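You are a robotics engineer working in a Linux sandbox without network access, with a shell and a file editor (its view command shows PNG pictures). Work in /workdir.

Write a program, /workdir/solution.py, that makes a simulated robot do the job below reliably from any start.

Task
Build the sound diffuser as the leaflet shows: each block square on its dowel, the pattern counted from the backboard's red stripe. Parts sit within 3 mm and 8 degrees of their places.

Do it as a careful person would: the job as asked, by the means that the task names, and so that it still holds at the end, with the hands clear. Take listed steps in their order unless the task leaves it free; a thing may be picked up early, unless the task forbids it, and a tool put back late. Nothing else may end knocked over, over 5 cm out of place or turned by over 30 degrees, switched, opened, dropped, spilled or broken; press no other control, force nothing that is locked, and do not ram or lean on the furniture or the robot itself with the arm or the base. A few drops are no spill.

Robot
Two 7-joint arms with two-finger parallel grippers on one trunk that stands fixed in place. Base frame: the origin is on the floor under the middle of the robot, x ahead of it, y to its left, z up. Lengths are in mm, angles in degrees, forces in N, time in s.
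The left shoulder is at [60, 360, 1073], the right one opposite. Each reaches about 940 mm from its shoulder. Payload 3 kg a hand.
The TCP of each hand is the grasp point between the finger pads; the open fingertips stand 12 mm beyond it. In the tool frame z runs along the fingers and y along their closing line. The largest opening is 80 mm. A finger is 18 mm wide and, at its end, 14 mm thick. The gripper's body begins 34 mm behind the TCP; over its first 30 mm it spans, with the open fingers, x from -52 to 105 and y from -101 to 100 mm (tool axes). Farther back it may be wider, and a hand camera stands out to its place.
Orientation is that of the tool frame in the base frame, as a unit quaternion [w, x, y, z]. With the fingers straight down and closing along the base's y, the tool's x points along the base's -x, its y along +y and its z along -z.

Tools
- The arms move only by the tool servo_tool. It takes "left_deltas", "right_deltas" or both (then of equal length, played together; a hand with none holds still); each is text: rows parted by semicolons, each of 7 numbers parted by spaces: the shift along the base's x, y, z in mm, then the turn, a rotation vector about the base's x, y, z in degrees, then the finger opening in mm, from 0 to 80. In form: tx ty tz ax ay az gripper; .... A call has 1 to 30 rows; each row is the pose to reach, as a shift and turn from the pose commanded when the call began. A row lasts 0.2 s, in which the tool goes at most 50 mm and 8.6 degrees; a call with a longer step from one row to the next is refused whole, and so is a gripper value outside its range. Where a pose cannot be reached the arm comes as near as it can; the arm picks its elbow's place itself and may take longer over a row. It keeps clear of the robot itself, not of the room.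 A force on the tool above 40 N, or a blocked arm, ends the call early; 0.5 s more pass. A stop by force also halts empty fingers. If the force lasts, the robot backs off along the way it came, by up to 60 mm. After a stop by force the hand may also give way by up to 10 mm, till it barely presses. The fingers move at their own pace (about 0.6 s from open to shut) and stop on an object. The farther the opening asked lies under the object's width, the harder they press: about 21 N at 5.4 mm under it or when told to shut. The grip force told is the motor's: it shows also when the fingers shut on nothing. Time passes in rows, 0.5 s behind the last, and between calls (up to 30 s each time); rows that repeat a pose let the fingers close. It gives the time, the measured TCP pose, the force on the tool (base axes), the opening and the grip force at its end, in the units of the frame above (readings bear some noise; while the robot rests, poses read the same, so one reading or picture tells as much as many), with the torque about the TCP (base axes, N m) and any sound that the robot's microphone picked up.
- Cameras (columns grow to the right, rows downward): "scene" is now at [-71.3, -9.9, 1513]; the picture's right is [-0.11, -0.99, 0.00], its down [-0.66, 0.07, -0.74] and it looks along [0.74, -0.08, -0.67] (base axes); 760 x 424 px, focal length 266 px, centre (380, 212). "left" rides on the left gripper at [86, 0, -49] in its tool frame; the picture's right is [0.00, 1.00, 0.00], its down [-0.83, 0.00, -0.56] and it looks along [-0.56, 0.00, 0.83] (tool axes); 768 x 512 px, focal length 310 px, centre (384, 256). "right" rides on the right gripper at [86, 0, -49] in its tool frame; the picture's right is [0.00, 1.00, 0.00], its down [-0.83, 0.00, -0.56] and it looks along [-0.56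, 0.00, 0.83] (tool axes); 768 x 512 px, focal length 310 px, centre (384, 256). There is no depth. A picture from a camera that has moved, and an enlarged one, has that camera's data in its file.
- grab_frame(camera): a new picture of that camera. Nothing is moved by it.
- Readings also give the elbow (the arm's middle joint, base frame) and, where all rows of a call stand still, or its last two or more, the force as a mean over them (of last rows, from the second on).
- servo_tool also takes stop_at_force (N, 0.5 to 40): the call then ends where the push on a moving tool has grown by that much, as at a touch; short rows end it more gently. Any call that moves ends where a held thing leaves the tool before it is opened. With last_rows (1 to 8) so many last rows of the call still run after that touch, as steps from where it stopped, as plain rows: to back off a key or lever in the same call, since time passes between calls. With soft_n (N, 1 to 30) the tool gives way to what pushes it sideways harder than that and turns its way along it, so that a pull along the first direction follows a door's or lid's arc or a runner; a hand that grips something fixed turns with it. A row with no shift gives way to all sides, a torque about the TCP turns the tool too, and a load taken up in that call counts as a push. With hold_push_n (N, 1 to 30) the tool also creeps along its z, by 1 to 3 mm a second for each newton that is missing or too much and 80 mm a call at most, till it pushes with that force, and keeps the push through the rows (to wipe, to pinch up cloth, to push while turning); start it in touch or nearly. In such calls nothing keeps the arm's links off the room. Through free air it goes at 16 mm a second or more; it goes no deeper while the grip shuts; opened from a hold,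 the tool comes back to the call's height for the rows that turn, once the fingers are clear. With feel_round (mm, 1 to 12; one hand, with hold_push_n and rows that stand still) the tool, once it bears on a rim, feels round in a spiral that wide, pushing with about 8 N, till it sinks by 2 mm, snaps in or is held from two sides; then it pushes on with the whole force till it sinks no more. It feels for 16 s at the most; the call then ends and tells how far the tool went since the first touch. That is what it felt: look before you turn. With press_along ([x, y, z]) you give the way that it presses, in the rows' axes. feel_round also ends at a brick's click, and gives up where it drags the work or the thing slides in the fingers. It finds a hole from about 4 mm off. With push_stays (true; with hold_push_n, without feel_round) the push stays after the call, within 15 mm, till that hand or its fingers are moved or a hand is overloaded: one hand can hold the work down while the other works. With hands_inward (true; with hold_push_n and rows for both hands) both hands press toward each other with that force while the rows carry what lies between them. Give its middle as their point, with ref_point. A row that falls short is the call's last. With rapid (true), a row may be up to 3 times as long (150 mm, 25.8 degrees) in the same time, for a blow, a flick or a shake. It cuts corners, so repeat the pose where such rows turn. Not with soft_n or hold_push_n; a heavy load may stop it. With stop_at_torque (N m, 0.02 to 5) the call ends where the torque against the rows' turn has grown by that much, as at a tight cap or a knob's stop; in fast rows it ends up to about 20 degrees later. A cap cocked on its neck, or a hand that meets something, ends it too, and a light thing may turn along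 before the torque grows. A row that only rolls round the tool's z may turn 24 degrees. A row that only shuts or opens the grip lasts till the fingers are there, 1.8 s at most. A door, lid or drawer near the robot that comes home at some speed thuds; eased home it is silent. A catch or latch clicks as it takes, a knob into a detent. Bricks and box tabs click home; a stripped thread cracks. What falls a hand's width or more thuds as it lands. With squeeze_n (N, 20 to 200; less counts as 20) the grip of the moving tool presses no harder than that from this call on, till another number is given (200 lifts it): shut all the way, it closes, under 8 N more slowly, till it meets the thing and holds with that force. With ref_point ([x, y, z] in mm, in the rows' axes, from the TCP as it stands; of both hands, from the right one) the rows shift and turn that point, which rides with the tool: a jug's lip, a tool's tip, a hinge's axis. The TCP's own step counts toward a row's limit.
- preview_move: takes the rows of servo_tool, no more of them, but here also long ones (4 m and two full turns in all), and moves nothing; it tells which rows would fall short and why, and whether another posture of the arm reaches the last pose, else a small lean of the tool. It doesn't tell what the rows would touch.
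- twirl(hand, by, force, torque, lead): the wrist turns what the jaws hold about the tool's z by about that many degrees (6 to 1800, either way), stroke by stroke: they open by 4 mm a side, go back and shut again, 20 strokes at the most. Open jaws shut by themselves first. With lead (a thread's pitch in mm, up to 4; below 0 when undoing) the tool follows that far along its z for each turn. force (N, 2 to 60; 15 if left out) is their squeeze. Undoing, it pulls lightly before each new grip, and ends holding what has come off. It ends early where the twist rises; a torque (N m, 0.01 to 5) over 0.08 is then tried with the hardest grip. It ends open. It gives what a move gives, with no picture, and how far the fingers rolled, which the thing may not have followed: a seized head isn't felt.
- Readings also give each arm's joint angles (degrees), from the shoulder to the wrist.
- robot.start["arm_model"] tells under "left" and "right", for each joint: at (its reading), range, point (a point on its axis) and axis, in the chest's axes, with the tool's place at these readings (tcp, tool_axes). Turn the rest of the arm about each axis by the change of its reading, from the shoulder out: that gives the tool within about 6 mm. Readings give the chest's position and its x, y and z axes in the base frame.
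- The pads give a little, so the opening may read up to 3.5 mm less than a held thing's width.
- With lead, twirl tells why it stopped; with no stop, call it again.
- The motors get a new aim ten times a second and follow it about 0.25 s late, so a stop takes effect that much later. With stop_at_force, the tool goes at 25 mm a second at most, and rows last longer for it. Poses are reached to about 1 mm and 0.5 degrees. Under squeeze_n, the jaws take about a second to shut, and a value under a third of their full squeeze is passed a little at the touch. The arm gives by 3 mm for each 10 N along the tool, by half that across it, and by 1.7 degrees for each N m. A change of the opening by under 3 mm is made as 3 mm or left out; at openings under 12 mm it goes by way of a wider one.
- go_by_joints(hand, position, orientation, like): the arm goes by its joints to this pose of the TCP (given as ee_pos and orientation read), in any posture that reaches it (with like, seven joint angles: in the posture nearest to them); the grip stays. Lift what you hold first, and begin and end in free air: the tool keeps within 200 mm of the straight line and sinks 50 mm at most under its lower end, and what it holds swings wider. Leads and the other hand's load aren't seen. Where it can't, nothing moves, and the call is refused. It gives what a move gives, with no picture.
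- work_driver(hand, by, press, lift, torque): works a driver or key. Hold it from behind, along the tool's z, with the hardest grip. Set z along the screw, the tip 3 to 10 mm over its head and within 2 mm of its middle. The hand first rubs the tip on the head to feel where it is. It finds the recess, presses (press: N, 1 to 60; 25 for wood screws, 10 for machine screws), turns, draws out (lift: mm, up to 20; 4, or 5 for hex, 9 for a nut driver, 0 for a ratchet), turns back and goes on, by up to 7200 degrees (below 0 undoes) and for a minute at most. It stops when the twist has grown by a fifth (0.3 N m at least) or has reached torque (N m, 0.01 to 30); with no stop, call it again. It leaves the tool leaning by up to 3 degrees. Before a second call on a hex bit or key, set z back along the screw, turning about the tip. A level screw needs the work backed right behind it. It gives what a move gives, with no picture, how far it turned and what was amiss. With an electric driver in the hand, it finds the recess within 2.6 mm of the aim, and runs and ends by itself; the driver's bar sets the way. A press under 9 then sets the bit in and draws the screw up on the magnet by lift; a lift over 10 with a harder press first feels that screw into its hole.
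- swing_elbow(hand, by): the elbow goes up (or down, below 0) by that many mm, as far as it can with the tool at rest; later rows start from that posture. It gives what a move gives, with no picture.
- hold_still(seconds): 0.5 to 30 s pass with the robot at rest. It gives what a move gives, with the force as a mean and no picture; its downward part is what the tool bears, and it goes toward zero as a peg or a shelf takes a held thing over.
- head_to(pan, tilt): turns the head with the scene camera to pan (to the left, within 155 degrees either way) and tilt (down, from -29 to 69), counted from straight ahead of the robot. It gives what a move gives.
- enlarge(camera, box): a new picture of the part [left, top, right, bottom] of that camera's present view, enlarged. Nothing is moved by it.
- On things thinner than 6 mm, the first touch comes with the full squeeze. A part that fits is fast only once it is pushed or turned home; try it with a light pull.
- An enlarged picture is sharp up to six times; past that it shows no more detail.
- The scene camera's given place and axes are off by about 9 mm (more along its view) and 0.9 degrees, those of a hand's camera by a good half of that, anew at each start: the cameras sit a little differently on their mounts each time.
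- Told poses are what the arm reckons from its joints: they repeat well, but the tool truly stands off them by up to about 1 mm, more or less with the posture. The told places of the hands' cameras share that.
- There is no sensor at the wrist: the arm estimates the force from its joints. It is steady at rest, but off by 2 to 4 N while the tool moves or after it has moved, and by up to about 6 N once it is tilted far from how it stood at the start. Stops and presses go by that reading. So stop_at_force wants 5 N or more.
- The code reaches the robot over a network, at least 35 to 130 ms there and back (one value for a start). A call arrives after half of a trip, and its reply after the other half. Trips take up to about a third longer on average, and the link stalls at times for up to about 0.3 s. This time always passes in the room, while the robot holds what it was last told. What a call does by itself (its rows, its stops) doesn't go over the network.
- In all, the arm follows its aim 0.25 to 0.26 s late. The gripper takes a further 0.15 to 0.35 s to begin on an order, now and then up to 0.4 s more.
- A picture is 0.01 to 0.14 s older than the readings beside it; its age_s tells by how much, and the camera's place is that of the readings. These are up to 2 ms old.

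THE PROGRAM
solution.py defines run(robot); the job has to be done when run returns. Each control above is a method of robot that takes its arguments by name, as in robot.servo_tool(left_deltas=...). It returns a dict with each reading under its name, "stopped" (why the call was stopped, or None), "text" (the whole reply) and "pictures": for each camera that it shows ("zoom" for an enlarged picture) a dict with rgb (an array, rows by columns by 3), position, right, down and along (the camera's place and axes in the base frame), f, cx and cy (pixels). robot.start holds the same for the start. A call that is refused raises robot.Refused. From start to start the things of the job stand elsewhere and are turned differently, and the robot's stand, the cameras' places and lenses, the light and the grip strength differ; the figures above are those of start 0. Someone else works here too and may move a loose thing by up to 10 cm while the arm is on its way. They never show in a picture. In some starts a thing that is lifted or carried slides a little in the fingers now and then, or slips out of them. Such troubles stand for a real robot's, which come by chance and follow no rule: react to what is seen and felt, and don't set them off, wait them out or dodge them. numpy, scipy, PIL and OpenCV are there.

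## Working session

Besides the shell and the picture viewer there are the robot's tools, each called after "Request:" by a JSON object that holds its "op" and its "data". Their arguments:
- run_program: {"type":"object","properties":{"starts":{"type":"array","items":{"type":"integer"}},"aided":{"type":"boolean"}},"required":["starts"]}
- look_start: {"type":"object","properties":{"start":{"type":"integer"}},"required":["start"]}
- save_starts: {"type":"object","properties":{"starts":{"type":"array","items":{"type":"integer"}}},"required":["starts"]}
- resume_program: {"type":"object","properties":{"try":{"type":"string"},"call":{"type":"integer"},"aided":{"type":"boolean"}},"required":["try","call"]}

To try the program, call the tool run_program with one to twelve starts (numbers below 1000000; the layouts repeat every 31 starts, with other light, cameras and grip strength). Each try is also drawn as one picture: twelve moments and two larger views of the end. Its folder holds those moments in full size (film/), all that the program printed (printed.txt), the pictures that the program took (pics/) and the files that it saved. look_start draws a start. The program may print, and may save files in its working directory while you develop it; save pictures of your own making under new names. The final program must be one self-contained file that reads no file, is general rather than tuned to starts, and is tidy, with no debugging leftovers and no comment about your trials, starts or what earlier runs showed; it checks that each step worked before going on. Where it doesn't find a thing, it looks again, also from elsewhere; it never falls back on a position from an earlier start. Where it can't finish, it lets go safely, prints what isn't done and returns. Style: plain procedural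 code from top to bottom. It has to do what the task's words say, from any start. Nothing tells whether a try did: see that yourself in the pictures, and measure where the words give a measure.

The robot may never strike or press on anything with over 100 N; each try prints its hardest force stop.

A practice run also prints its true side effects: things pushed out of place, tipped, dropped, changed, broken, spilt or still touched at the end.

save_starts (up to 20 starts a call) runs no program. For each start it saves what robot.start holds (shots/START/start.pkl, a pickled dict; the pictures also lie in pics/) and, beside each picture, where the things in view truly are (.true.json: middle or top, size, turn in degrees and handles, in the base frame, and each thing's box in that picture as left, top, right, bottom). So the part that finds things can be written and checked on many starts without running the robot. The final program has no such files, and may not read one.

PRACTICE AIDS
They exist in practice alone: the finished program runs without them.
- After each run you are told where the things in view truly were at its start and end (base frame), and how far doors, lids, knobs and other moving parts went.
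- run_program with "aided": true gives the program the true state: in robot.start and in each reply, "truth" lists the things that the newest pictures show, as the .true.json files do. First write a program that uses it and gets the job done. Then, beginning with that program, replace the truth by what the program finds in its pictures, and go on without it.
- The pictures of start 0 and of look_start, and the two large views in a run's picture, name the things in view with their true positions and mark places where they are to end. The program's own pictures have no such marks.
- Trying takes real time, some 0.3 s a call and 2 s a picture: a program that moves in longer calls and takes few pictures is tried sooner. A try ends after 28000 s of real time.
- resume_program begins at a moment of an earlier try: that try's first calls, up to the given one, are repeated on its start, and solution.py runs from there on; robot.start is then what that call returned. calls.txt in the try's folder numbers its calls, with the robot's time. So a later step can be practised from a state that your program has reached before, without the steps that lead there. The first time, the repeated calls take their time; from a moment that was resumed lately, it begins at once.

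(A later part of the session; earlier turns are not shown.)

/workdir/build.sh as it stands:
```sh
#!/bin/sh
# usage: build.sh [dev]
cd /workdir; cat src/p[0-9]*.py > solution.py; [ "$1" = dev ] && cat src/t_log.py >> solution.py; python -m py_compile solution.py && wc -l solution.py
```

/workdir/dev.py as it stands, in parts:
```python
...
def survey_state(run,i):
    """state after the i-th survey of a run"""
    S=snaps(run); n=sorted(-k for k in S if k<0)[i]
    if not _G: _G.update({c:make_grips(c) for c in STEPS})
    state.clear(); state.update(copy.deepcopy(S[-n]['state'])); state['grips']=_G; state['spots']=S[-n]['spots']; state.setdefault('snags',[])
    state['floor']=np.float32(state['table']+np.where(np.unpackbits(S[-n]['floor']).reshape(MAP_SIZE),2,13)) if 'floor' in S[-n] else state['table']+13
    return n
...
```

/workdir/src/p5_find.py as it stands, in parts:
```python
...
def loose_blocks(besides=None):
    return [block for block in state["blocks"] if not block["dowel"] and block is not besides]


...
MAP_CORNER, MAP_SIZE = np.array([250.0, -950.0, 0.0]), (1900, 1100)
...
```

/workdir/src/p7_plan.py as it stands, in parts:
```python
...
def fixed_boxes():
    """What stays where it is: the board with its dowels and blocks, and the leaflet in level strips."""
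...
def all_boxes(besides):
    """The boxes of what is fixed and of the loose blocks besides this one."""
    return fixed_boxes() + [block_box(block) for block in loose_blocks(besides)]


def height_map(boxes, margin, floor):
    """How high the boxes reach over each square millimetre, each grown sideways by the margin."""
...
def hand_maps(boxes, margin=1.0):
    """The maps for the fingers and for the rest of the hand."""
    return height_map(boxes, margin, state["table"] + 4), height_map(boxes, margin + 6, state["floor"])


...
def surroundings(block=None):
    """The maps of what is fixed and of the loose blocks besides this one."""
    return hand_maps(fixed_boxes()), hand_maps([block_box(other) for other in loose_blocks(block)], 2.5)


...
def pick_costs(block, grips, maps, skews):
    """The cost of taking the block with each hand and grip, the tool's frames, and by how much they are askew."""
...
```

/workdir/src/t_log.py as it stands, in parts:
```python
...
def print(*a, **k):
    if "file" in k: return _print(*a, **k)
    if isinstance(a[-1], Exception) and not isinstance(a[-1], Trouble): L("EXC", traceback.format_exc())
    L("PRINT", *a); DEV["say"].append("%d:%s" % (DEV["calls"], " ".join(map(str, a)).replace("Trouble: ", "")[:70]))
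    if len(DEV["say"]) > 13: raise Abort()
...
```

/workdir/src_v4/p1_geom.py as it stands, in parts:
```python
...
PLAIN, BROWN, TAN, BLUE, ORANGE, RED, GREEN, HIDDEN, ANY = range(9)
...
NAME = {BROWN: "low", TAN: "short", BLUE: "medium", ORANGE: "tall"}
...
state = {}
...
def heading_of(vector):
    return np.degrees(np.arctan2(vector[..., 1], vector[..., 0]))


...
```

```bash
cd /workdir && cat src/p1_geom.py src/p2_arm.py src/p3_move.py; cat src/t_log.py src/t_drop.py
```

```text
"""Build the skyline diffuser: read the leaflet, then set each block on its dowel, lowest blocks first."""
import itertools
from functools import partial

import cv2
import numpy as np
from scipy.ndimage import maximum_filter1d
from scipy.optimize import least_squares
from scipy.spatial.transform import Rotation

# Lengths are in mm and angles in degrees. A frame is a 4 x 4 pose matrix; most helpers also take stacks of them.
# A block's frame has its origin in the middle and its z from the hole to the top.
# The board's frame lies in the middle of its upper face, with y pointing away from the red stripe.
PLAIN, BROWN, TAN, BLUE, ORANGE, RED, GREEN, HIDDEN, ANY = range(9)
STEPS = (BROWN, TAN, BLUE, ORANGE)
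WARM = (BROWN, TAN, ORANGE)
NAME = {BROWN: "low", TAN: "short", BLUE: "medium", ORANGE: "tall"}
HEIGHT = {BROWN: 30.0, TAN: 55.0, BLUE: 80.0, ORANGE: 105.0}
WIDTH = 44.0
BOARD_THICK, DOWEL_HEIGHT, DOWEL_RADIUS, PITCH = 18.0, 14.0, 4.0, 46.0
DOWELS = {(row, col): np.array([(col - 1.5) * PITCH, (row - 1.5) * PITCH + 10.0, 0.0])
          for row in range(4) for col in range(4)}
SIDE = {"left": 1, "right": -1}
UP = np.array([0.0, 0.0, 1.0])

state = {}


class Trouble(Exception):
    """A step did not go as planned; the table has to be looked over again."""


# Pictures that show nothing usable may also end in one of the other two.
SETBACKS = (Trouble, ValueError, cv2.error)


# ---------------------------------------------------------------- frames

def frame(place=(0, 0, 0), turn=(0, 0, 0)):
    """Frames from places and rotation vectors."""
    place, turn = np.broadcast_arrays(np.asarray(place, float), np.asarray(turn, float))
    out = np.zeros(place.shape[:-1] + (4, 4))
    out[..., :3, :3] = Rotation.from_rotvec(np.radians(turn.reshape(-1, 3))).as_matrix().reshape(place.shape + (3,))
    out[..., :3, 3] = place
    out[..., 3, 3] = 1
    return out


def inverse(f):
    return np.linalg.inv(f)


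def apply(f, points):
    return np.asarray(points, float) @ np.swapaxes(f[..., :3, :3], -1, -2) + f[..., None, :3, 3]


def turn_between(a, b):
    """The rotation vector that turns frame a into frame b."""
    rel = b[..., :3, :3] @ np.swapaxes(a[..., :3, :3], -1, -2)
    return Rotation.from_matrix(rel.reshape(-1, 3, 3)).as_rotvec(degrees=True).reshape(rel.shape[:-1])


def nudged(f, change):
    """The frame shifted by change[:3] and turned about its own origin by change[3:], both in base axes."""
    change = np.asarray(change, float)
    out = frame(turn=change[..., 3:]) @ f
    out[..., :3, 3] = f[..., :3, 3] + change[..., :3]
    return out


def raised(f, by):
    out = np.array(f)
    out[..., 2, 3] += by
    return out


def turned(f, by):
    return nudged(f, (0, 0, 0, 0, 0, by))


def heading_of(vector):
    return np.degrees(np.arctan2(vector[..., 1], vector[..., 0]))


def tool_frame(place, heading, lean):
    """A tool that points down, its camera side toward heading and its fingers leaning that way by lean."""
    return frame(place, UP * heading) @ frame(turn=(0, -lean, 0)) @ frame(turn=(180, 0, 0))


# ---------------------------------------------------------------- the arms' kinematics

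def arm_frames(hand, joints):
    """For rows of joint angles: the tool's frames, and a point on each joint's axis with its direction."""
    model = state["arms"][hand]
    turn = np.tile(np.eye(3), (len(joints), 1, 1))
    shift = np.tile(state["chest"], (len(joints), 1))
    points, axes = np.zeros((2, len(joints), 7, 3))
    for i in range(7):
        points[:, i] = turn @ model["point"][i] + shift
        axes[:, i] = turn @ model["axis"][i]
        cross = np.cross(np.eye(3), model["axis"][i])
        angle = np.radians(joints[:, i] - model["at"][i])[:, None, None]
        turn = turn @ (np.eye(3) + np.sin(angle) * cross + (1 - np.cos(angle)) * (cross @ cross))
        shift = points[:, i] - turn @ model["point"][i]
    tools = np.tile(np.eye(4), (len(joints), 1, 1))
    tools[:, :3, :3] = turn @ model["tool_axes"].T
    tools[:, :3, 3] = turn @ model["tcp"] + shift
    return tools, points, axes


def shoulder_of(hand):
    return state["chest"] + state["arms"][hand]["point"][1]


def joint_limits(hand):
    """The joints' ranges with a margin, the elbow kept up and a little bent."""
    low, high = state["arms"][hand]["range"].T + [[7.0], [-7.0]]
    low[2], high[2], low[3] = -50.0, 50.0, 34.0
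    return low, high


def converge(hand, tools, joints, rounds, pull=0.0, free_roll=False):
    """Damped least-squares steps toward the tool frames. Gives the joint angles and which of them arrived."""
    low, high = joint_limits(hand)
    if free_roll:
        low[6], high[6] = -720.0, 720.0
    joints = np.clip(joints, low, high)
    for done in range(rounds + 1):
        now, points, axes = arm_frames(hand, joints)
        error = np.hstack([tools[:, :3, 3] - now[:, :3, 3], 200 * np.radians(turn_between(now, tools))])
        size = np.linalg.norm(error, axis=1)
        if done == rounds:
            break
        error *= np.minimum(1, 80 / np.maximum(size, 1e-9))[:, None]
        columns = np.concatenate([np.cross(axes, now[:, None, :3, 3] - points), 200 * axes], 2)
        wish = np.zeros_like(joints)
        wish[:, 2] = -pull * np.radians(joints[:, 2])
        for _ in range(2):
            rest = error - np.einsum("nji,nj->ni", columns, wish)
            normal = np.swapaxes(columns, 1, 2) @ columns + (9 + 8 * size)[:, None, None] * np.eye(6)
            step = np.degrees(wish + (columns @ np.linalg.solve(normal, rest[..., None]))[..., 0])
            pinned = ((joints <= low) & (step < 0)) | ((joints >= high) & (step > 0))
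            columns = columns * ~pinned[..., None]
        joints = np.clip(joints + step, low, high)
    return joints, size < 0.7


def solve_arm(hand, tools):
    """Elbow-up joint angles for each tool frame, and which frames are in reach."""
    model = state["arms"][hand]
    joints = np.tile([0.0, 35.0, 0.0, 85.0, 0.0, 55.0, 0.0], (len(tools), 1))
    joints[:, 0] = heading_of(tools[:, :3, 3] - state["chest"] - model["point"][0]) * model["axis"][0, 2]
    now, _, axes = arm_frames(hand, joints)
    roll = heading_of(tools[:, :3, 1]) - heading_of(now[:, :3, 1])
    joints[:, 6] = roll * np.sign(axes[:, 6, 2])
    joints, _ = converge(hand, tools, joints, 14, pull=0.3, free_roll=True)
    middle = model["range"][6].mean()
    joints[:, 6] = (joints[:, 6] - middle + 180) % 360 - 180 + middle
    return converge(hand, tools, joints, 10)


# ---------------------------------------------------------------- moving

def note(reply):
    """Keep the newest readings."""
    for hand in SIDE:
        if hand + "_ee_pos" in reply:
            w, x, y, z = reply[hand + "_orientation"]
            state["tool"][hand] = frame(reply[hand + "_ee_pos"], Rotation.from_quat([x, y, z, w]).as_rotvec(degrees=True))
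            state["joints"][hand] = np.array(reply[hand + "_joint angles"], float)
            state["gap"][hand] = reply[hand + "_finger_gap"]
            state["squeeze"][hand] = reply[hand + "_finger_force"]
    return reply


def send_rows(robot, hand, frames, **options):
    """One servo call through the frames. Gives the reason for a stop, or None."""
    aim = state["aim"][hand]
    rows = ["%.2f %.2f %.2f %.3f %.3f %.3f %.1f" % (*(f[:3, 3] - aim[:3, 3]), *turn_between(aim, f), state["opening"][hand])
            for f in frames]
    reply = note(robot.servo_tool(**{hand + "_deltas": "; ".join(rows)}, **options))
    tool = state["tool"][hand]
    miss = np.concatenate([tool[:3, 3] - frames[-1][:3, 3], turn_between(frames[-1], tool)])
    lost_track = reply["stopped"] or np.abs(miss).max() > (6 if options else 1.5)
    state["aim"][hand] = tool if lost_track else nudged(frames[-1], 0.3 * miss)
    return reply["stopped"]


def glide(robot, hand, waypoints, step=40.0, rest=0, **options):
    """Move the tool straight from waypoint to waypoint. Gives the reason for a stop, or None."""
    frames, last = [], state["aim"][hand]
    for goal in waypoints:
        change = np.concatenate([goal[:3, 3] - last[:3, 3], turn_between(last, goal)])
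        count = int(max(np.linalg.norm(change[:3]) / step, np.linalg.norm(change[3:]) / 8.0)) + 1
        frames += [nudged(last, change * (i + 1) / count) for i in range(count)]
        last = goal
    frames += [last] * rest
    for first in range(0, len(frames), 21):
        stopped = send_rows(robot, hand, frames[first:first + 21], **options)
        if stopped:
            return stopped
    return None


def set_opening(robot, hand, opening):
    state["opening"][hand] = opening
    return glide(robot, hand, [state["aim"][hand]], rest=2)


# ======== development tail (not part of the final program)
import pickle, time, copy, traceback
np.set_printoptions(precision=1, suppress=True, linewidth=200)
DEV = {"log": open("log.txt", "w", buffering=1), "n": 0, "truth": None, "snaps": {}, "clock": 0.0, "calls": 0, "say": [], "seat": None}
class Abort(BaseException): pass
def L(*a): print("%4d %6.1f" % (DEV["calls"], DEV["clock"]), *a, file=DEV["log"])
_print = print
def print(*a, **k):
    if "file" in k: return _print(*a, **k)
    if isinstance(a[-1], Exception) and not isinstance(a[-1], Trouble): L("EXC", traceback.format_exc())
    L("PRINT", *a); DEV["say"].append("%d:%s" % (DEV["calls"], " ".join(map(str, a)).replace("Trouble: ", "")[:70]))
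    if len(DEV["say"]) > 13: raise Abort()
def snap(): return copy.deepcopy({k: v for k, v in state.items() if k not in ("grips", "spots", "floor")})
class Spy:
    def __init__(s, r): s.r = r; s.start = r.start; s.Refused = r.Refused
    def __getattr__(s, name):
        def call(**k):
            rep = getattr(s.r, name)(**k); DEV["calls"] += 1; DEV["clock"] = rep.get("clock", DEV["clock"])
            if name in ("grab_frame", "enlarge"):
                DEV["n"] += 1; T = rep.get("truth"); DEV["truth"] = T["things"] if isinstance(T, dict) else T
                pic = list(rep["pictures"].values())[0]
                DEV["snaps"][DEV["n"]] = dict(state=snap(), truth=DEV["truth"], cam=k["camera"], call=DEV["calls"], pic={a: b for a, b in pic.items() if a != "rgb"})
            if "hold_push_n" in k and DEV["seat"] is not None: L("  feel" if "feel_round" in k else "  press", rep["left_ee_pos" if "left_deltas" in k else "right_ee_pos"] - DEV["seat"][:3, 3], (rep.get("stopped") or "none")[:200])
            elif rep.get("stopped"): L("   stop:", rep["stopped"][:100])
            if "sound" in rep.get("text", "").lower() or "thud" in rep.get("text", ""): L("   text:", [l for l in rep["text"].split("\n") if "sound" in l.lower() or "thud" in l])
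            return rep
        return call
def near_truth(f, name):
    T = [t for t in DEV["truth"] or [] if t["name"].startswith(name)]
    if not T: return ""
    t = min(T, key=lambda t: np.linalg.norm(f[:3, 3] - t["centre"]))
    return "err %s dyaw %.1f tilt %s" % (f[:3, 3] - t["centre"], (heading_of(f[:3, 0]) - t["yaw"] + 45) % 90 - 45, t["tilt"])
def wrap(name, after, before=None):
    fn = globals()[name]
    def w(*a, **k):
        if before: before(*a, **k)
        t = time.time(); out = fn(*a, **k); after(out, time.time() - t, *a, **k); return out
    globals()[name] = w
def lean_of(f): return int(np.degrees(np.arccos(min(1, -f[2, 2]))))
def _move(m, t, *a):
    if m: L("MOVE", NAME[m["block"]["colour"]], m["hand"], m["block"]["frame"][:3, 3].round(), "->", m["dowel"] or m["goal"][:3, 3].round(), "lean", lean_of(m["take"]), lean_of(m["put"]), "skew", m["skew"], "cost %.0f  %.0fs" % (m["cost"], t), "grip", m["grip"][:3, 3], "z %.1f %.1f" % (m["block"]["frame"][2, 2], m["goal"][2, 2]), "sure %.1f" % m["block"]["sure"])
wrap("dragging_move", lambda m, t, *a: L("PRINT turning", m and (m["hand"], m["block"]["frame"][:3, 3].round(), m["cost"])))
wrap("next_move", _move); wrap("early_move", _move)
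def _ev(out, t, views, f, colour, others):
    if len(views) == 1 and not DEV.get("quiet"): L("  pic", DEV["n"], "evidence %.2f" % out, near_truth(f, NAME[colour]))
wrap("evidence", _ev)
wrap("fit_held", lambda out, t, view, colour, start: L("  pic", DEV["n"], "held %.2f" % out[1], "shift", (out[0][:3, 3] - start[:3, 3]) @ view["tool"][:3, :3], "turn", turn_between(start, out[0]) @ view["tool"][:3, :3], near_truth(out[0], NAME[colour])))
wrap("fit_board", lambda out, t, views, start, *a: L("  pic", DEV["n"], "board %.2f" % out[1], "shift", out[0][:3, 3] - start[:3, 3], "turn %.2f" % turn_between(start, out[0])[2]))
def _lower(out, t, robot, hand, way, **k):
    if not out: L("  lower", state["tool"][hand][:3, 3] - way[-1][:3, 3], turn_between(way[-1], state["tool"][hand]), "step", k.get("step"))
wrap("lower", _lower)
wrap("slide_home", lambda out, t, robot, hand, tool, w: L("  home", out, state["tool"][hand][:3, 3] - tool[:3, 3]), lambda robot, hand, tool, w: DEV.update(seat=tool))
def _travel(out, t, robot, hand, goal, *a):
    dq = state["joints"][hand] - solve_arm(hand, state["tool"][hand][None])[0][0]; d = state["tool"][hand][:3, 3] - goal[:3, 3]
    if not a or np.abs(d[:2]).max() > 2: L("  travel", hand, d, "dq", dq.round().astype(int))
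wrap("travel", _travel)
wrap("take", lambda out, t, robot, m: L("  gap", state["gap"][m["hand"]], state["squeeze"][m["hand"]]))
def _seat(out, t, views, block):
    DEV["quiet"] = False
    if len(views) == 1 or not block["dowel"]: L("  seated", bool(block["dowel"]), block["frame"][:3, 3], near_truth(block["frame"], NAME[block["colour"]]))
wrap("check_seat", _seat, lambda *a: DEV.update(quiet=True))
def _survey(out, t, *a):
    L("SURVEY %.0fs" % t, "pic", DEV["n"], len(state["blocks"]), "blocks, placed", len(placed_blocks()), "board", state["board"][:3, 3], "%.1f" % heading_of(state["board"][:3, 0]), "leaflet", state["leaflet"][:3, 3].round(), "".join(map(str, state["pattern"].values())))
    DEV["snaps"][-DEV["n"]] = dict(state=snap(), spots=state["spots"], floor=np.packbits(state["floor"] < state["table"] + 5))
wrap("survey", _survey)
_run = run
def run(robot):
    t = time.time()
    try: _run(Spy(robot))
    except Abort: DEV["say"].append("ABORT")
    except Exception: L(traceback.format_exc()); DEV["say"].append(traceback.format_exc()[-400:])
    DEV["snaps"][0] = dict(state=snap()); pickle.dump(DEV["snaps"], open("snaps.pkl", "wb"))
    _print("%.0fs sim, %.0fs real, %d placed;" % (DEV["clock"], time.time() - t, len(placed_blocks())), " | ".join(DEV["say"])[-600:])

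# ---- fault injection (practice only): now and then the carried block is let fall over the inner part of the table
_send = send_rows
def send_rows(robot, hand, frames, **options):
    rng = DEV.setdefault("rng", np.random.default_rng(int(abs(robot.start["left_ee_pos"][0]) * 10)))
    if state["load"] and not options and len(frames) > 8 and DEV.get("drops", 0) < 4 and rng.random() < 0.22:
        k = int(rng.integers(1, len(frames) - 3)); p = frames[k + 3][:3, 3]
        if 640 < p[0] < 870 and abs(p[1] - state["board"][1, 3]) < 480:
            DEV["drops"] = DEV.get("drops", 0) + 1; aim = state["aim"][hand]
            rows = ["%.2f %.2f %.2f %.3f %.3f %.3f %.1f" % (*(f[:3, 3] - aim[:3, 3]), *turn_between(aim, f), state["opening"][hand] if i < k else 52) for i, f in enumerate(frames[:k + 4])]
            note(robot.servo_tool(**{hand + "_deltas": "; ".join(rows)})); state["aim"][hand] = state["tool"][hand]; state["opening"][hand] = 52.0
            note(robot.hold_still(seconds=0.5))
            raise Trouble("DROP %s %s" % (NAME[state["load"]["block"]["colour"]][:3], p.round().astype(int).tolist()))
    return _send(robot, hand, frames, **options)
```

View /workdir/runs/024_start234/film.png

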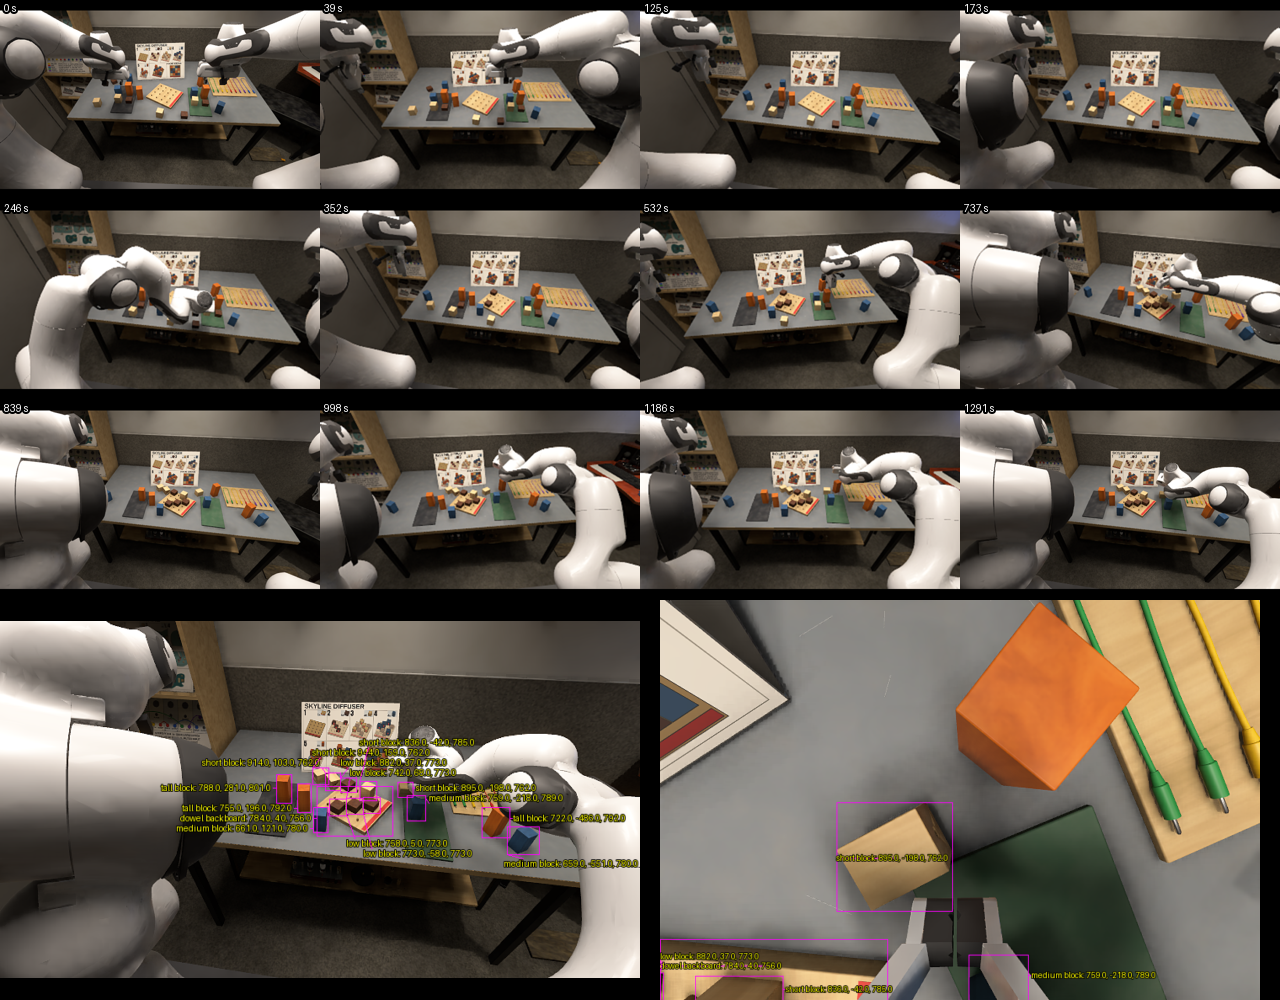

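```bash
cd /workdir && cat t_strip.py; cat t_final.py; ls runs/024_start234/pics | wc -l; sed -n 380,392p runs/024_start234/calls.txt | cut -c1-400
```

```text
import sys,glob,os,json,cv2,numpy as np
run=sys.argv[1]
P=sorted(glob.glob(f'runs/{run}/pics/*.png'),key=lambda x:int(os.path.basename(x).split('_')[0]))
P=[p for p in P if not os.path.basename(p).startswith('000_')]
C=[int(l.split()[0]) for l in open(f'runs/{run}/calls.txt') if 'grab_frame' in l or 'enlarge' in l]
tiles=[]
for c in map(int,sys.argv[2:]):
    i=int(np.argmin(np.abs(np.array(C)-c))); im=cv2.imread(P[i]); im=im/np.percentile(im,98); im=np.clip(255*np.clip(im,0,1)**.7,0,255).astype(np.uint8)
    im=cv2.resize(im,(480,320),interpolation=cv2.INTER_AREA); j=json.load(open(P[i][:-3]+'json'))
    cv2.putText(im,'%d %s %s'%(C[i],os.path.basename(P[i])[:-4],np.round(j['position']).astype(int)),(4,16),0,.5,(0,255,0),2); tiles.append(im)
while len(tiles)%3: tiles.append(tiles[0]*0)
cv2.imwrite('pics/strip.png',np.vstack([np.hstack(tiles[i:i+3]) for i in range(0,len(tiles),3)]))
import sys,glob,os,json,cv2,numpy as np
def pics(run): return sorted(glob.glob(f'runs/{run}/pics/*.png'),key=lambda x:int(os.path.basename(x).split('_')[0]))
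def up(im):
    im=im/np.percentile(im,98); return np.clip(255*np.clip(im,0,1)**.7,0,255).astype(np.uint8)
tiles=[]
for run in sys.argv[1:]:
    P=pics(run)
    leaf=[p for p in P if p.endswith('zoom.png')][3]
    top=[p for p in P if p.endswith('right.png')][-2]
    a=cv2.imread(leaf); h,w=a.shape[:2]
    b=cv2.imread(top); j=json.load(open(top[:-3]+'json'))
    a=cv2.resize(up(a),(int(w*300/h),300),interpolation=cv2.INTER_AREA); m=a.shape[1]//2; a=a[:,max(0,m-190):m+190]
    a=cv2.resize(a,(380,300))
    b=cv2.resize(up(b[20:492,148:620]),(300,300),interpolation=cv2.INTER_AREA)
    t=np.hstack([a,b]); cv2.putText(t,run,(4,16),0,.55,(0,255,0),2); tiles.append(t)
while len(tiles)%2: tiles.append(tiles[0]*0)
cv2.imwrite('pics/final.png',np.vstack([np.hstack(tiles[i:i+2]) for i in range(0,len(tiles),2)]))
418
380 796.9 s servo_tool
381 817.0 s servo_tool
382 819.2 s servo_tool
383 819.3 s grab_frame
384 822.8 s servo_tool
385 825.5 s servo_tool
386 829.6 s servo_tool
387 831.3 s servo_tool
388 836.1 s servo_tool
389 837.7 s servo_tool
390 838.9 s head_to
391 839.0 s grab_frame
392 839.1 s enlarge
```

```bash
cd /workdir && python t_strip.py 024_start234 383 421 460 499 538 577; cat t_drag.py; cat dev.py
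```

```text
from dev import *
for run,i in (('017_start181',-1),('017_start181',-2),('017_start185',-1),('015_start119',-2)):
    n=survey_state(run,i)
    print(run,n,[(NAME[b['colour']],b['frame'][:3,3].round()) for b in loose_blocks()], 'board',state['board'][:3,3],heading_of(state['board'][:3,0]))
    t=time.time()
    for b in loose_blocks():
        if b['frame'][2,3]<state['table']+45 and b['colour']==ORANGE:
            for o in sorted(drags(b,0),key=lambda o:o['cost'])[:4]:
                s=b["frame"]@o["press"]; print('  ',b['frame'][:3,3].round(),'%.0f'%o['cost'],o['hand'],o['change'][:2].round(),'lean',np.degrees(np.arccos(-s[2,2])).round(),'x',s[:3,0].round(2))
    print(time.time()-t)
import pickle,time,sys,glob,os
for p in sorted(glob.glob('/workdir/src/p[0-9]*.py')): exec(compile(open(p).read(),p,'exec'))
np.set_printoptions(precision=2,suppress=True,linewidth=170)
def init(st):
    state.clear()
    state.update(tool={}, joints={}, gap={}, squeeze={}, opening={h: 80.0 for h in SIDE}, chest=np.array(st["chest position"], float),
                 arms={h: {k: np.array(v, float) for k, v in m.items()} for h, m in st["arm_model"].items()},cast={},mount={c:np.eye(4) for c in ['scene',*SIDE]},tool_from_camera={})
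    note(st)
    for h in SIDE:
        p=st['pictures'][h]; t=np.eye(4); t[:3]=np.column_stack([p['right'],p['down'],p['along'],p['position']]); state['tool_from_camera'][h]=inverse(t)@state['tool'][h]
PAL=np.array([[110,110,110],[30,50,110],[120,210,240],[220,110,30],[0,120,255],[60,0,255],[60,160,60],[0,0,0]],np.uint8)
def draw(view,items,im=None):
    if im is None: im=np.clip(255*(view['sharp'][...,::-1]/255)**.7,0,255).astype(np.uint8).copy()
    for f,half,col in items:
        w,e,b,n,s,d=outline(view,f[None],half,40)
        for p in s[d>5][::2]:
            if abs(p).max()<3000: cv2.circle(im,(int(p[0]*8),int(p[1]*8)),4,col,-1,cv2.LINE_AA,3)
    return im
def sheet(ims,cols,name='/workdir/pics/a.png',size=(768,512)):
    ims=[cv2.resize(i,size,interpolation=cv2.INTER_AREA) if i.shape[1::-1]!=size else i for i in ims]
    while len(ims)%cols: ims.append(ims[0]*0)
    cv2.imwrite(name,np.vstack([np.hstack(ims[i:i+cols]) for i in range(0,len(ims),cols)]))
def compare(blocks,T,verbose=True):
    worst=0
    for t in T:
        if 'block' not in t['name']: continue
        c=[b for b in blocks if NAME[b['colour']]==t['name'].split()[0]]
        if not c: print('MISSING',t['name'],t['centre']); continue
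        b=min(c,key=lambda b:np.linalg.norm(b['frame'][:3,3]-t['centre'])); d=b['frame'][:3,3]-t['centre']
        tilt=np.degrees(np.arccos(abs(b['frame'][2,2]))); dy=(heading_of(b['frame'][:3,0])-t['yaw']+45)%90-45 if t['tilt']<30 else 0
        bad=np.abs(d).max()>3 or abs(tilt-t['tilt'])>3 or abs(dy)>3
        worst=max(worst,np.abs(d).max())
        if verbose or bad: print('BAD' if bad else '   ',t['name'][:5],t['centre'],d.round(1),'tilt',round(tilt,1),t['tilt'],'dyaw',round(dy,1))
    return worst
import json,copy
_S={}
def snaps(run):
    if run not in _S: _S[run]=pickle.load(open(f'/workdir/runs/{run}/snaps.pkl','rb'))
    return _S[run]
_G={}
def load(run,n,restore=True):
    """restore state at picture n and give the view + truth"""
    s=snaps(run)[n]
    if restore:
        if not _G: _G.update({c:make_grips(c) for c in STEPS})
        state.clear(); state.update(copy.deepcopy(s['state'])); state['grips']=_G
    else: state['gap']=dict(s['state']['gap'])
    fn=[x for x in sorted(glob.glob(f'/workdir/runs/{run}/pics/*.png'),key=lambda x:int(os.path.basename(x).split('_')[0])) if not os.path.basename(x).startswith('000_')][n-1:]
    pic=dict(s['pic'],rgb=cv2.imread(fn[0])[...,::-1])
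    return make_view(s['cam'],pic),s['truth']
def bright(view,g=0.6):
    im=view['sharp'][...,::-1]/np.percentile(view['sharp'],97)
    return np.clip(255*np.clip(im,0,1)**g,0,255).astype(np.uint8).copy()
def dots(im,found,col=(0,255,0)):
    for p in found[3]: cv2.circle(im,(int(p[0]*8),int(p[1]*8)),12,col,-1,cv2.LINE_AA,3)
    return im
def survey_state(run,i):
    """state after the i-th survey of a run"""
    S=snaps(run); n=sorted(-k for k in S if k<0)[i]
    if not _G: _G.update({c:make_grips(c) for c in STEPS})
    state.clear(); state.update(copy.deepcopy(S[-n]['state'])); state['grips']=_G; state['spots']=S[-n]['spots']; state.setdefault('snags',[])
    state['floor']=np.float32(state['table']+np.where(np.unpackbits(S[-n]['floor']).reshape(MAP_SIZE),2,13)) if 'floor' in S[-n] else state['table']+13
    return n
def survey_views(run,n):
    views=[load(run,k,False)[0] for k in range(n-13,n+1)]
    return views[:3]+views[4:]
```

View /workdir/pics/strip.png

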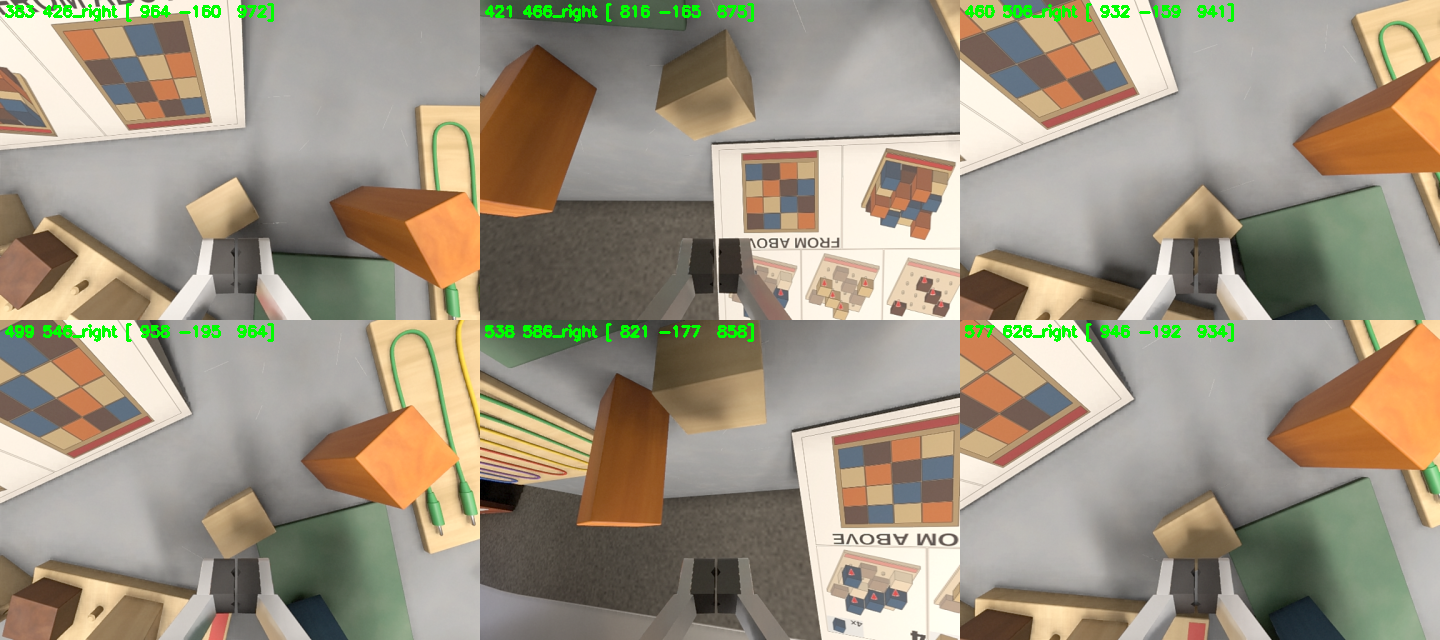

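```bash
cd /workdir && cat > t_234.py <<'E'
from dev import *
for i in (-1,-2,-3,-6):
    n=survey_state('024_start234',i)
    print('survey',n)
    for b in loose_blocks():
        if b['colour']==TAN:
            g=state['grips'][TAN][0]
            a=pick_costs(b,g,surroundings(b),(0,-12,12,-24,24))[0]
            c=pick_costs(b,g,(hand_maps(fixed_boxes()),hand_maps([])),(0,-12,12,-24,24))[0]
            d=pick_costs(b,g,(hand_maps([]),hand_maps([])),(0,-12,12,-24,24))[0]
            print('  ',b['frame'][:3,3].round(),'axis',heading_of(b['frame'][:3,2]).round(),'sure %.1f'%b['sure'],a.min(1),c.min(1),d.min(1))
print([(NAME[b['colour']],b['frame'][:3,3].round()) for b in loose_blocks()])
im=np.uint8((state['floor']<state['table']+5)*200)
im=cv2.cvtColor(im,cv2.COLOR_GRAY2BGR); h=height_map(all_boxes(None),0.1,0); im[h>0]=(0,0,255)
cv2.imwrite('pics/a.png',im[::-1,::-1]); print(im.shape,MAP_CORNER)
E
python t_234.py; sed -n '/^def flat_spots/,/^def [a-z]/p' src/p5_find.py; grep -n "MAP_\|^MAT" src/p4_see.py src/p5_find.py | head
```

```text
survey 205
   [944. 159. 762.] axis -54.0 sure 3.6 [inf inf] [inf inf] [inf inf]
   [914. 102. 762.] axis 32.0 sure 9.1 [inf inf] [inf inf] [48.69   inf]
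   [ 898. -170.  762.] axis 95.0 sure 2.6 [inf inf] [inf inf] [inf inf]
survey 189
   [944. 159. 762.] axis -54.0 sure 3.0 [inf inf] [inf inf] [inf inf]
   [914. 102. 762.] axis 32.0 sure 7.2 [inf inf] [inf inf] [48.66   inf]
   [ 913. -211.  762.] axis 85.0 sure 1.6 [inf inf] [inf inf] [inf inf]
survey 173
   [944. 159. 762.] axis -54.0 sure 2.4 [inf inf] [inf inf] [inf inf]
   [914. 102. 762.] axis 32.0 sure 6.0 [inf inf] [inf inf] [48.97   inf]
   [ 907. -180.  762.] axis 102.0 sure 1.6 [inf inf] [inf inf] [inf inf]
survey 125
   [944. 159. 762.] axis -54.0 sure 1.6 [inf inf] [inf inf] [inf inf]
   [914. 102. 762.] axis 32.0 sure 0.2 [inf inf] [inf inf] [48.52   inf]
   [ 938. -145.  762.] axis 121.0 sure 3.6 [inf inf] [inf inf] [inf inf]
[('tall', array([ 934., -294.,  793.])), ('tall', array([755., 196., 793.])), ('tall', array([788., 280., 802.])), ('tall', array([ 722., -486.,  793.])), ('medium', array([ 659., -552.,  780.])), ('medium', array([661., 121., 780.])), ('medium', array([ 777., -212.,  789.])), ('medium', array([756., 553., 780.])), ('short', array([944., 159., 762.])), ('short', array([914., 102., 762.])), ('short', array([ 938., -145.,  762.]))]
(1900, 1100, 3) [ 250. -950.    0.]
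def flat_spots(views):
    """Points on the table, each with its distance from the nearest rim of any flat thing and from the table's edge,
    and a map of how high flat things may reach over each square millimetre."""
    xs, ys = np.arange(420, 1000, 4.0), state["board"][1, 3] + np.arange(-700, 700, 4.0)
    grid = np.stack(np.meshgrid(xs, ys, [state["table"] + 4]), -1)[:, :, 0]
    shown, rims, pale = np.zeros((3, len(ys), len(xs)))
    kernel = np.ones((3, 3), np.uint8)
    for view in uncovered(views, state["blocks"]):
        spots = pixels(view, grid)[0]
        label, tone = look_up(view["label"], spots), cv2.medianBlur(look_up(view["tone"], spots), 3)
        clear = cv2.erode(np.uint8(label != HIDDEN), kernel, iterations=2)
        if (label == PLAIN).any():
            shown += clear
            rims += clear * (cv2.morphologyEx(tone, cv2.MORPH_GRADIENT, kernel) @ (2.0, 2.0, 1.0) > 0.3)
            pale += clear * (label == PLAIN) * (tone[..., 2] > np.percentile(tone[label == PLAIN, 2], 80) - 0.5)
    _, patches, sizes, _ = cv2.connectedComponentsWithStats(np.uint8((pale > 0.7 * shown) & (shown > 1)))
    bare = (patches > 0) & (sizes[patches, cv2.CC_STAT_AREA] > 600)
    taken = [(block["frame"][:2, 3] - grid[0, 0, :2]) / 4 for block in state["blocks"]]
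    top = np.zeros(shown.shape, np.uint8)
    cv2.fillConvexPoly(top, cv2.convexHull(np.vstack([np.argwhere(bare)[:, ::-1], *taken]).astype(np.int32)), 1)
    top[[0, -1]] = 0
    room, inland = (4 * cv2.distanceTransform(area, cv2.DIST_L2, 3) for area in (top * np.uint8(rims <= 0.35 * shown), top))
    onto_map = np.column_stack([4 * np.eye(2), (grid[0, 0] - MAP_CORNER)[:2]])
    is_bare = cv2.warpAffine(cv2.erode(np.uint8(bare), kernel, iterations=3), onto_map, MAP_SIZE[::-1])
    spots = grid[::4, ::4].reshape(-1, 3), room[::4, ::4].ravel(), inland[::4, ::4].ravel()
    return spots, np.float32(state["table"] + np.where(is_bare, 2, MAT))


# ---------------------------------------------------------------- seeing how a block sits in the fingers

def stray_edges(view, colour, frames):
src/p5_find.py:335:MAP_CORNER, MAP_SIZE = np.array([250.0, -950.0, 0.0]), (1900, 1100)
src/p5_find.py:336:MAT = 13.0  # mats and other flat things are no thicker than this
src/p5_find.py:361:    onto_map = np.column_stack([4 * np.eye(2), (grid[0, 0] - MAP_CORNER)[:2]])
src/p5_find.py:362:    is_bare = cv2.warpAffine(cv2.erode(np.uint8(bare), kernel, iterations=3), onto_map, MAP_SIZE[::-1])
```

View /workdir/pics/a.png

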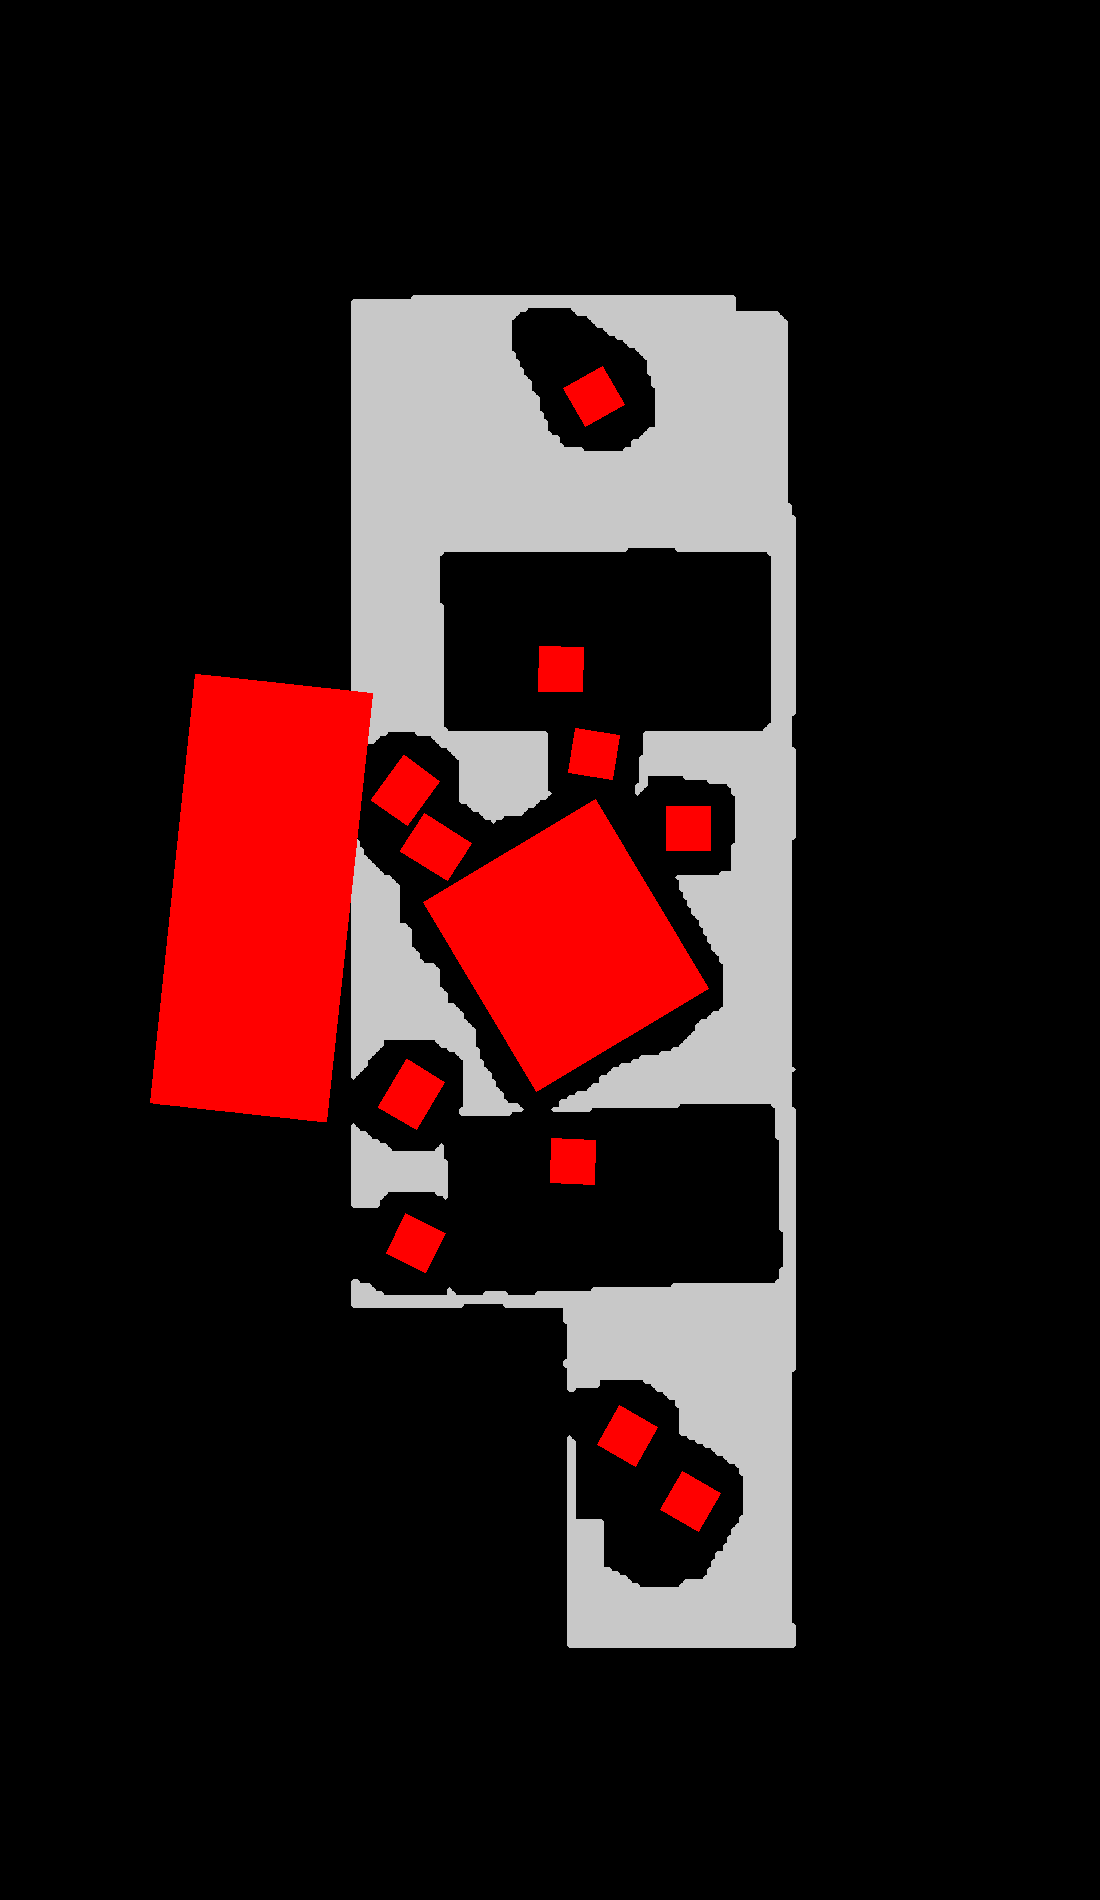

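```bash
cd /workdir && ./build.sh && cp -r src src_v5 && cp solution.py solution_clean_v5.py && awk 'length>124' solution.py | wc -l && grep -n "DEV\|pickle\|open(" solution.py | head; python -m pyflakes solution.py 2>/dev/null | head
```

```text
1738 solution.py
0
```

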